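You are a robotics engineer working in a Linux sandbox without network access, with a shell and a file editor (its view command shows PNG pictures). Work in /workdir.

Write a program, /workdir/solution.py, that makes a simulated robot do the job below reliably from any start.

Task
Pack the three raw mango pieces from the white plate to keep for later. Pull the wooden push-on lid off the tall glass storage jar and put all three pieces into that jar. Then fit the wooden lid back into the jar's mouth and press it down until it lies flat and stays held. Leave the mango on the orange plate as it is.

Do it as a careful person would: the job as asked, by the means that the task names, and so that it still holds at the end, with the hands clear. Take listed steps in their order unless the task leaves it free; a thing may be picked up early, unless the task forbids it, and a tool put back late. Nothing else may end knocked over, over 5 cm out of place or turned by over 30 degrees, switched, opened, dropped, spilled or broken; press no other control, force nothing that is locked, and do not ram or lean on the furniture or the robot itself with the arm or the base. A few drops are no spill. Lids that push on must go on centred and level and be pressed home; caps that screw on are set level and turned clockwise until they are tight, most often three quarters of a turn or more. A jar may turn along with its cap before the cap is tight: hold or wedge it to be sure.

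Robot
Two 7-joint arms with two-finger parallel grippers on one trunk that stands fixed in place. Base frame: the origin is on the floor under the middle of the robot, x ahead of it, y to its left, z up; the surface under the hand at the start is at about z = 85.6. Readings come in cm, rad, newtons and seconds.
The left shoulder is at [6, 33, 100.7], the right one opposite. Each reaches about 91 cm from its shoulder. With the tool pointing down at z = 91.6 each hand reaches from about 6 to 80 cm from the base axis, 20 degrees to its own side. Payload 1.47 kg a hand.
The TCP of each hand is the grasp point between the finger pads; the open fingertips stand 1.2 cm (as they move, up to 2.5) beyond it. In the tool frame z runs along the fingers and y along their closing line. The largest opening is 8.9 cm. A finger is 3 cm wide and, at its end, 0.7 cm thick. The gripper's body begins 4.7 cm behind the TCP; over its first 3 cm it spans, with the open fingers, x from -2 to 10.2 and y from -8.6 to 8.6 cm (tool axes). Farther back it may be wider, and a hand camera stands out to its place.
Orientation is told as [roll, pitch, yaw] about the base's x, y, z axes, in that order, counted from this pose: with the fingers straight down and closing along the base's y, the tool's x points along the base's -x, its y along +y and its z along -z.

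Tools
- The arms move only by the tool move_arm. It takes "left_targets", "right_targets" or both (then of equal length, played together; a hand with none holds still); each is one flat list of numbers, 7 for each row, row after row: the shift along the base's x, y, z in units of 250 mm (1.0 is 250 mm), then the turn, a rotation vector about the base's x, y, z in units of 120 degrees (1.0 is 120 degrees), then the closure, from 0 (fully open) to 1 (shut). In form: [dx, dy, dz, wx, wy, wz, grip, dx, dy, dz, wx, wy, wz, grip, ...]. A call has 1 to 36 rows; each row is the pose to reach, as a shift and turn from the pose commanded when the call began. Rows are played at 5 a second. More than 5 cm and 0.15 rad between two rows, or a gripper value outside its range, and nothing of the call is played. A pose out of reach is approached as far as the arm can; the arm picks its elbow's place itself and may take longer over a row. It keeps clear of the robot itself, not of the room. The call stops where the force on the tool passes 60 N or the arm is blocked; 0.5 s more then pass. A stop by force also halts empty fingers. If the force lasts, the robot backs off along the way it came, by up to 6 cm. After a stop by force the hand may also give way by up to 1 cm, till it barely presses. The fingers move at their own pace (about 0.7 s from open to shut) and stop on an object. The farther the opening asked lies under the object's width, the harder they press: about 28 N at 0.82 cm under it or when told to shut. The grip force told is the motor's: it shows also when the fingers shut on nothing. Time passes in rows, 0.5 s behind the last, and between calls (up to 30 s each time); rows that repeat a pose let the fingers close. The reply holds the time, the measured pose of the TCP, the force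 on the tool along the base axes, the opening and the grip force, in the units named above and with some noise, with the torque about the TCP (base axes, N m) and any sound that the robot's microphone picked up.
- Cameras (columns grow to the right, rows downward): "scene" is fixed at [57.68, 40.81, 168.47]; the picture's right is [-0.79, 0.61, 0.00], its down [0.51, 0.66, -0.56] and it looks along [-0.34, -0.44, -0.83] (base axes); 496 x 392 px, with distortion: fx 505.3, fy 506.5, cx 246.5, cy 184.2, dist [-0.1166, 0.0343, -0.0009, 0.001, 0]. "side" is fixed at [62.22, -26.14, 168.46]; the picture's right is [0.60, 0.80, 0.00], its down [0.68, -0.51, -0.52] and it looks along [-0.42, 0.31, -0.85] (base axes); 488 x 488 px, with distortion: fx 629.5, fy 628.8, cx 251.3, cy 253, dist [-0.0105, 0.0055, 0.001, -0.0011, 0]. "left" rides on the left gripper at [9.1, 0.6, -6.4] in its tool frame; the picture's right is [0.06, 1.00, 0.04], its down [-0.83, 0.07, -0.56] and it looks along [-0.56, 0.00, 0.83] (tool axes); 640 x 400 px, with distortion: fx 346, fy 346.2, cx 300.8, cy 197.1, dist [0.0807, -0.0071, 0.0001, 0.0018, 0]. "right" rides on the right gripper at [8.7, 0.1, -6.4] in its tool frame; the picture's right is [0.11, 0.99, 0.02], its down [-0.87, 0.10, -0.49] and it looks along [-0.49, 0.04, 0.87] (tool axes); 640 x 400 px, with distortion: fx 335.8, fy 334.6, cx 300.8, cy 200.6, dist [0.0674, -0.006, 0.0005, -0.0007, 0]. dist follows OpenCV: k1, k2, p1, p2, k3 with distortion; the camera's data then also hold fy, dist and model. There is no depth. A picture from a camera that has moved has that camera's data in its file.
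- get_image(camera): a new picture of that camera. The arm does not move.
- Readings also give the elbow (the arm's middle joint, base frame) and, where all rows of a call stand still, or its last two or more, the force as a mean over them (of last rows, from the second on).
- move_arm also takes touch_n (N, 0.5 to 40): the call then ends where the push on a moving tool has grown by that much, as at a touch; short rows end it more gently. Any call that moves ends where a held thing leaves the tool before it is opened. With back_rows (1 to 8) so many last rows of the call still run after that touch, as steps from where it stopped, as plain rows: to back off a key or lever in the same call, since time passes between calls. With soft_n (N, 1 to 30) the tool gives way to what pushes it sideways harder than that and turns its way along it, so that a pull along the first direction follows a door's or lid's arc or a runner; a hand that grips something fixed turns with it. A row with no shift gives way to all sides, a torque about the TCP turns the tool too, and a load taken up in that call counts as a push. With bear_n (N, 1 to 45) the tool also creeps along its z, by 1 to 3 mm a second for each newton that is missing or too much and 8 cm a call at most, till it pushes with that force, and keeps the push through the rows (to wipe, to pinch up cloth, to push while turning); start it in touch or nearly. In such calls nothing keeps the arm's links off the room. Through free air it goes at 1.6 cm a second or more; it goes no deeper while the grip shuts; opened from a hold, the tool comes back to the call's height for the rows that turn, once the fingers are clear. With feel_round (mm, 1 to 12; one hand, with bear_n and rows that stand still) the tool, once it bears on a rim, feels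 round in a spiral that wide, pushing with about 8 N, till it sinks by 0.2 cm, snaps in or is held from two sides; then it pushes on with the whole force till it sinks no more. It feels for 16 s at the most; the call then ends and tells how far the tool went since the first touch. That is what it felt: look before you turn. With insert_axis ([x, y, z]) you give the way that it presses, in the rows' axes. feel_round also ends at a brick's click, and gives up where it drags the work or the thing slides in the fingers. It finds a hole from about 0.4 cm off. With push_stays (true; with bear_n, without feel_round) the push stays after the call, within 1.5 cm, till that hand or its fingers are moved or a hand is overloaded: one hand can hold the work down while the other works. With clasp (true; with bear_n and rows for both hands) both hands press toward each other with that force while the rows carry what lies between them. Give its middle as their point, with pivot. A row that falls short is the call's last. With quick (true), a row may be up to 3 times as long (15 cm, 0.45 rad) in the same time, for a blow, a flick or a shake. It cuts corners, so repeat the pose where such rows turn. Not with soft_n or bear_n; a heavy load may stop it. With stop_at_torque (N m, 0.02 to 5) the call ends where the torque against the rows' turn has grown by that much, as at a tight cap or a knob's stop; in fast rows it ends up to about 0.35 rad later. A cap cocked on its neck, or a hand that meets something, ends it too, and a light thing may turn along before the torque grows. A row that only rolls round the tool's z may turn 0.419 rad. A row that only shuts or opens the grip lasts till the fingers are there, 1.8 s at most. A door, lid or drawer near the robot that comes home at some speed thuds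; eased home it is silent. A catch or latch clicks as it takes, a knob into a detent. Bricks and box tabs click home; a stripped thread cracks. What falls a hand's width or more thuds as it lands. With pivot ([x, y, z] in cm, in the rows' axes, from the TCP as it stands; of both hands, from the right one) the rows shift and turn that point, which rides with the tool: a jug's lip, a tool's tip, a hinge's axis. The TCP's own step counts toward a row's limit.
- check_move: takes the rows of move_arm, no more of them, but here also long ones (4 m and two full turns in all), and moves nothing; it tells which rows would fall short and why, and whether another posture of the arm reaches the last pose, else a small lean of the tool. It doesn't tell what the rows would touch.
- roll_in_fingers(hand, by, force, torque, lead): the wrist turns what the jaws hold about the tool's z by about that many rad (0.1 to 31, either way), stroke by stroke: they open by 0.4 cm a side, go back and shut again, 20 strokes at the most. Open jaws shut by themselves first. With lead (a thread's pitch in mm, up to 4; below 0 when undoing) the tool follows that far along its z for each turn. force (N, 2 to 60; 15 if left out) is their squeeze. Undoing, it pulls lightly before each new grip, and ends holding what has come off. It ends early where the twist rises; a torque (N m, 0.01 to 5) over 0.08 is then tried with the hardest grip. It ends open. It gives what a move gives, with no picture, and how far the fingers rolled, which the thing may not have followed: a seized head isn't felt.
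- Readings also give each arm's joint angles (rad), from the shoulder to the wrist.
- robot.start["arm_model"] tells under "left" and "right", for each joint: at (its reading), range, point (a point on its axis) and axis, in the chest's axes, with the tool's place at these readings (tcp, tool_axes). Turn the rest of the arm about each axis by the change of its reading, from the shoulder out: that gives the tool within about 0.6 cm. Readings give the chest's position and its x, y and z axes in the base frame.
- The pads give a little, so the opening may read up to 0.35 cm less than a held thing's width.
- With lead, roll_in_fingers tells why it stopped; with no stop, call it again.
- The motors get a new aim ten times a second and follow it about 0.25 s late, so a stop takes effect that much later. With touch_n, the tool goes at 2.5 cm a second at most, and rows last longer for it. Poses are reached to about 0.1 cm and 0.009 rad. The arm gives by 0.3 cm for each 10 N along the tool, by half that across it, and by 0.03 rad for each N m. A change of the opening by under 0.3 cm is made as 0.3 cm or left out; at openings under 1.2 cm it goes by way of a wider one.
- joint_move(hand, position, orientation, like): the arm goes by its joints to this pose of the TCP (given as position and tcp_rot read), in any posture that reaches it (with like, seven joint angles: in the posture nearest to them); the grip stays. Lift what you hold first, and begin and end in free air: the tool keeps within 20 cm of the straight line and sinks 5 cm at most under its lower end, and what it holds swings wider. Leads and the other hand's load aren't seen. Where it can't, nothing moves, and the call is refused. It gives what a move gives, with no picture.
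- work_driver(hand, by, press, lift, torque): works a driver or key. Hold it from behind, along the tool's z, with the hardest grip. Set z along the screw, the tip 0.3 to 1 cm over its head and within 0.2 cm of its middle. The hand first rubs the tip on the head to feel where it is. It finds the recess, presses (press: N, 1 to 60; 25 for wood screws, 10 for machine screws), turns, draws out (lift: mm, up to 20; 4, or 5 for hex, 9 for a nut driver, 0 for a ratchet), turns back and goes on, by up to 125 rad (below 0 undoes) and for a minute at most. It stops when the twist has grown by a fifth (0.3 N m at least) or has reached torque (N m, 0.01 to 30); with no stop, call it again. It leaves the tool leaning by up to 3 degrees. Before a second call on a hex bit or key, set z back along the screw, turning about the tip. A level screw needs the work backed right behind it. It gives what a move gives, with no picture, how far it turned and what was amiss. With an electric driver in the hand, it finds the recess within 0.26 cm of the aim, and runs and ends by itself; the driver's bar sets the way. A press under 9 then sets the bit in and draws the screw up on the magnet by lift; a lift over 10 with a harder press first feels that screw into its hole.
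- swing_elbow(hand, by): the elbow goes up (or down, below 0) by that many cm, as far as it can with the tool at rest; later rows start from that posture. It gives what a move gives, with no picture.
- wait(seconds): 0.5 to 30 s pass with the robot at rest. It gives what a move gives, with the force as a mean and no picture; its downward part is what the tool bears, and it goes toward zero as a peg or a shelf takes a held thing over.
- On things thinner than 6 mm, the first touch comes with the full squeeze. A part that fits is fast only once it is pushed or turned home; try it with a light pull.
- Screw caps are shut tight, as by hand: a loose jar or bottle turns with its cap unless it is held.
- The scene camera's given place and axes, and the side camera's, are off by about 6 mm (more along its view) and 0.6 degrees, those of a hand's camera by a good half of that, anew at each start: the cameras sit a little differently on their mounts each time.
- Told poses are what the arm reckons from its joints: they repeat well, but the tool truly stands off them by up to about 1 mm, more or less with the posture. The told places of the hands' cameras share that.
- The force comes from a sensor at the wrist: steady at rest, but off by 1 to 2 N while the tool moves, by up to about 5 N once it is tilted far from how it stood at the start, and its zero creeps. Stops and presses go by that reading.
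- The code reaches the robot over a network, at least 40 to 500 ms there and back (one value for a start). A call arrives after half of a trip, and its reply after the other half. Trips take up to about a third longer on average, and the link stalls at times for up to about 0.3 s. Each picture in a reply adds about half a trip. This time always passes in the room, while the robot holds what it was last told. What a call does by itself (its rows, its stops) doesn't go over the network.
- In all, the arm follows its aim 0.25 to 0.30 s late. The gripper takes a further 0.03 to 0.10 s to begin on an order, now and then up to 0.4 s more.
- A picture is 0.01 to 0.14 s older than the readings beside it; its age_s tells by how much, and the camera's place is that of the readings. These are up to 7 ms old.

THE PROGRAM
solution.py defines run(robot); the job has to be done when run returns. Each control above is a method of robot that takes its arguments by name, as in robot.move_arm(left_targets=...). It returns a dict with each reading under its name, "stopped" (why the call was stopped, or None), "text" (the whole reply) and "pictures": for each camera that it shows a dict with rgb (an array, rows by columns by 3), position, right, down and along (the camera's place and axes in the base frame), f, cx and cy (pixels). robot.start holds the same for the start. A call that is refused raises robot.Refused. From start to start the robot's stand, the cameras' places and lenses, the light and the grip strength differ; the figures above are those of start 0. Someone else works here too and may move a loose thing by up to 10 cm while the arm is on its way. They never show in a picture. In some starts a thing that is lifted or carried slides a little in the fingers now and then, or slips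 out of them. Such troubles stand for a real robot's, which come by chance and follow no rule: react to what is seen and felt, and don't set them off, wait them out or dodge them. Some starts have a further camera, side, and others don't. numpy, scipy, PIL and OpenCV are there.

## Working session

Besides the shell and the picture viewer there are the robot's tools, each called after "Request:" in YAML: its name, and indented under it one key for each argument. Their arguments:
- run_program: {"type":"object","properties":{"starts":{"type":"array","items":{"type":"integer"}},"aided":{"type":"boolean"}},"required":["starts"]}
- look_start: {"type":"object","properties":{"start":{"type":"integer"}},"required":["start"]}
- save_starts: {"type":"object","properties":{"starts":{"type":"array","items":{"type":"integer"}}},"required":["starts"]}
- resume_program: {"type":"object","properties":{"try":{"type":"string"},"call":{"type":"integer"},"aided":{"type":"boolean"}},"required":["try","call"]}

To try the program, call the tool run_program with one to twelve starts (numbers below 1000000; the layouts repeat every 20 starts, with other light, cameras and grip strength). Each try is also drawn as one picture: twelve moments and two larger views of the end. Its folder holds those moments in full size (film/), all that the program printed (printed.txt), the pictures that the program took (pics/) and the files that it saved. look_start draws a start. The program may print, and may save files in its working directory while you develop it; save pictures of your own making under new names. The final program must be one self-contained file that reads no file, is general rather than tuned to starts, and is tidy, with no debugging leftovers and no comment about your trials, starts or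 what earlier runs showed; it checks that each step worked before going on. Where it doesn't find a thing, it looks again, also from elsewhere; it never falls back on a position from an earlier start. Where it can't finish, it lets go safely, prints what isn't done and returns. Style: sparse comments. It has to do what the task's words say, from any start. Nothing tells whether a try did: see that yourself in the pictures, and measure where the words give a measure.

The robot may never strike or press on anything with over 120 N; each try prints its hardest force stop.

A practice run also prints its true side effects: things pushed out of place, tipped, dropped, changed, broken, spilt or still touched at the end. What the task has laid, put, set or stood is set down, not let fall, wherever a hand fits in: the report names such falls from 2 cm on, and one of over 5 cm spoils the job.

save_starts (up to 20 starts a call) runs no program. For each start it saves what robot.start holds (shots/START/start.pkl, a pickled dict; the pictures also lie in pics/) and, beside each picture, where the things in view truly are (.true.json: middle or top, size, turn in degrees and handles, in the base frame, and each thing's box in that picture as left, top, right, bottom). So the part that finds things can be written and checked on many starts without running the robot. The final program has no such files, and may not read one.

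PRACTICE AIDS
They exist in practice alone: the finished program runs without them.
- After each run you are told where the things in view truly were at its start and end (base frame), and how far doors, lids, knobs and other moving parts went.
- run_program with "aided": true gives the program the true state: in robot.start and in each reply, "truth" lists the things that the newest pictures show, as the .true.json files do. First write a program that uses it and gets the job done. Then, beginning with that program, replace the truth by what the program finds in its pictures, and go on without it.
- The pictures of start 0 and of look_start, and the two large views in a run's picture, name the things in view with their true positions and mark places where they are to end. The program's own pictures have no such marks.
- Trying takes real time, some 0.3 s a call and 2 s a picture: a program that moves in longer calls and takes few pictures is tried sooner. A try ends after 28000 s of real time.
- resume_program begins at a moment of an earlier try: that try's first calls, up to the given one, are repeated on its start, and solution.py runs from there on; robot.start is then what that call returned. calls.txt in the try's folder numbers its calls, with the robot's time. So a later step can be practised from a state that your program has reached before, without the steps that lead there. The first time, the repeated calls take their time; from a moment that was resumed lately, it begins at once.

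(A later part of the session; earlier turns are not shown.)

View /tmp/ends.png

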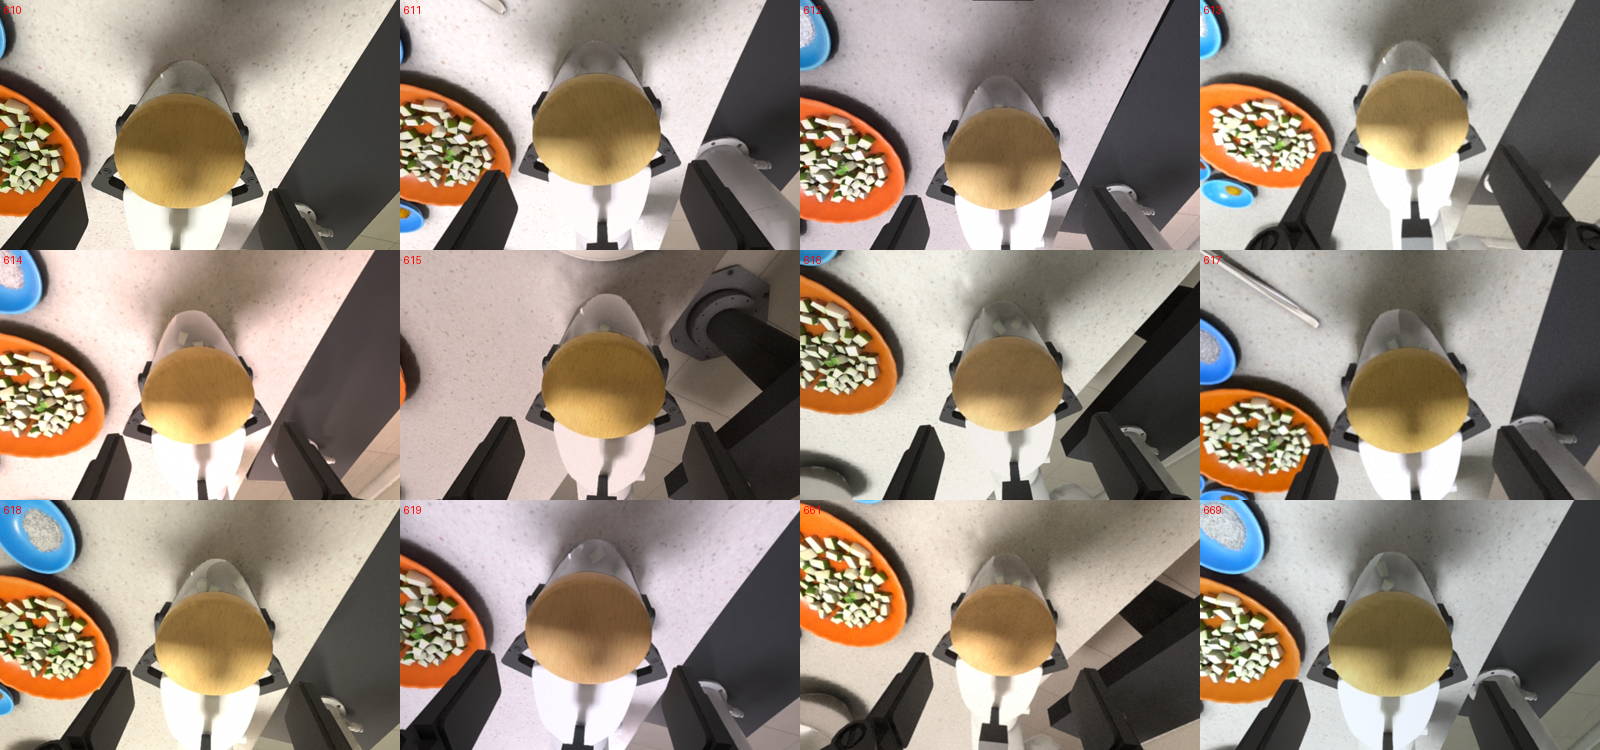

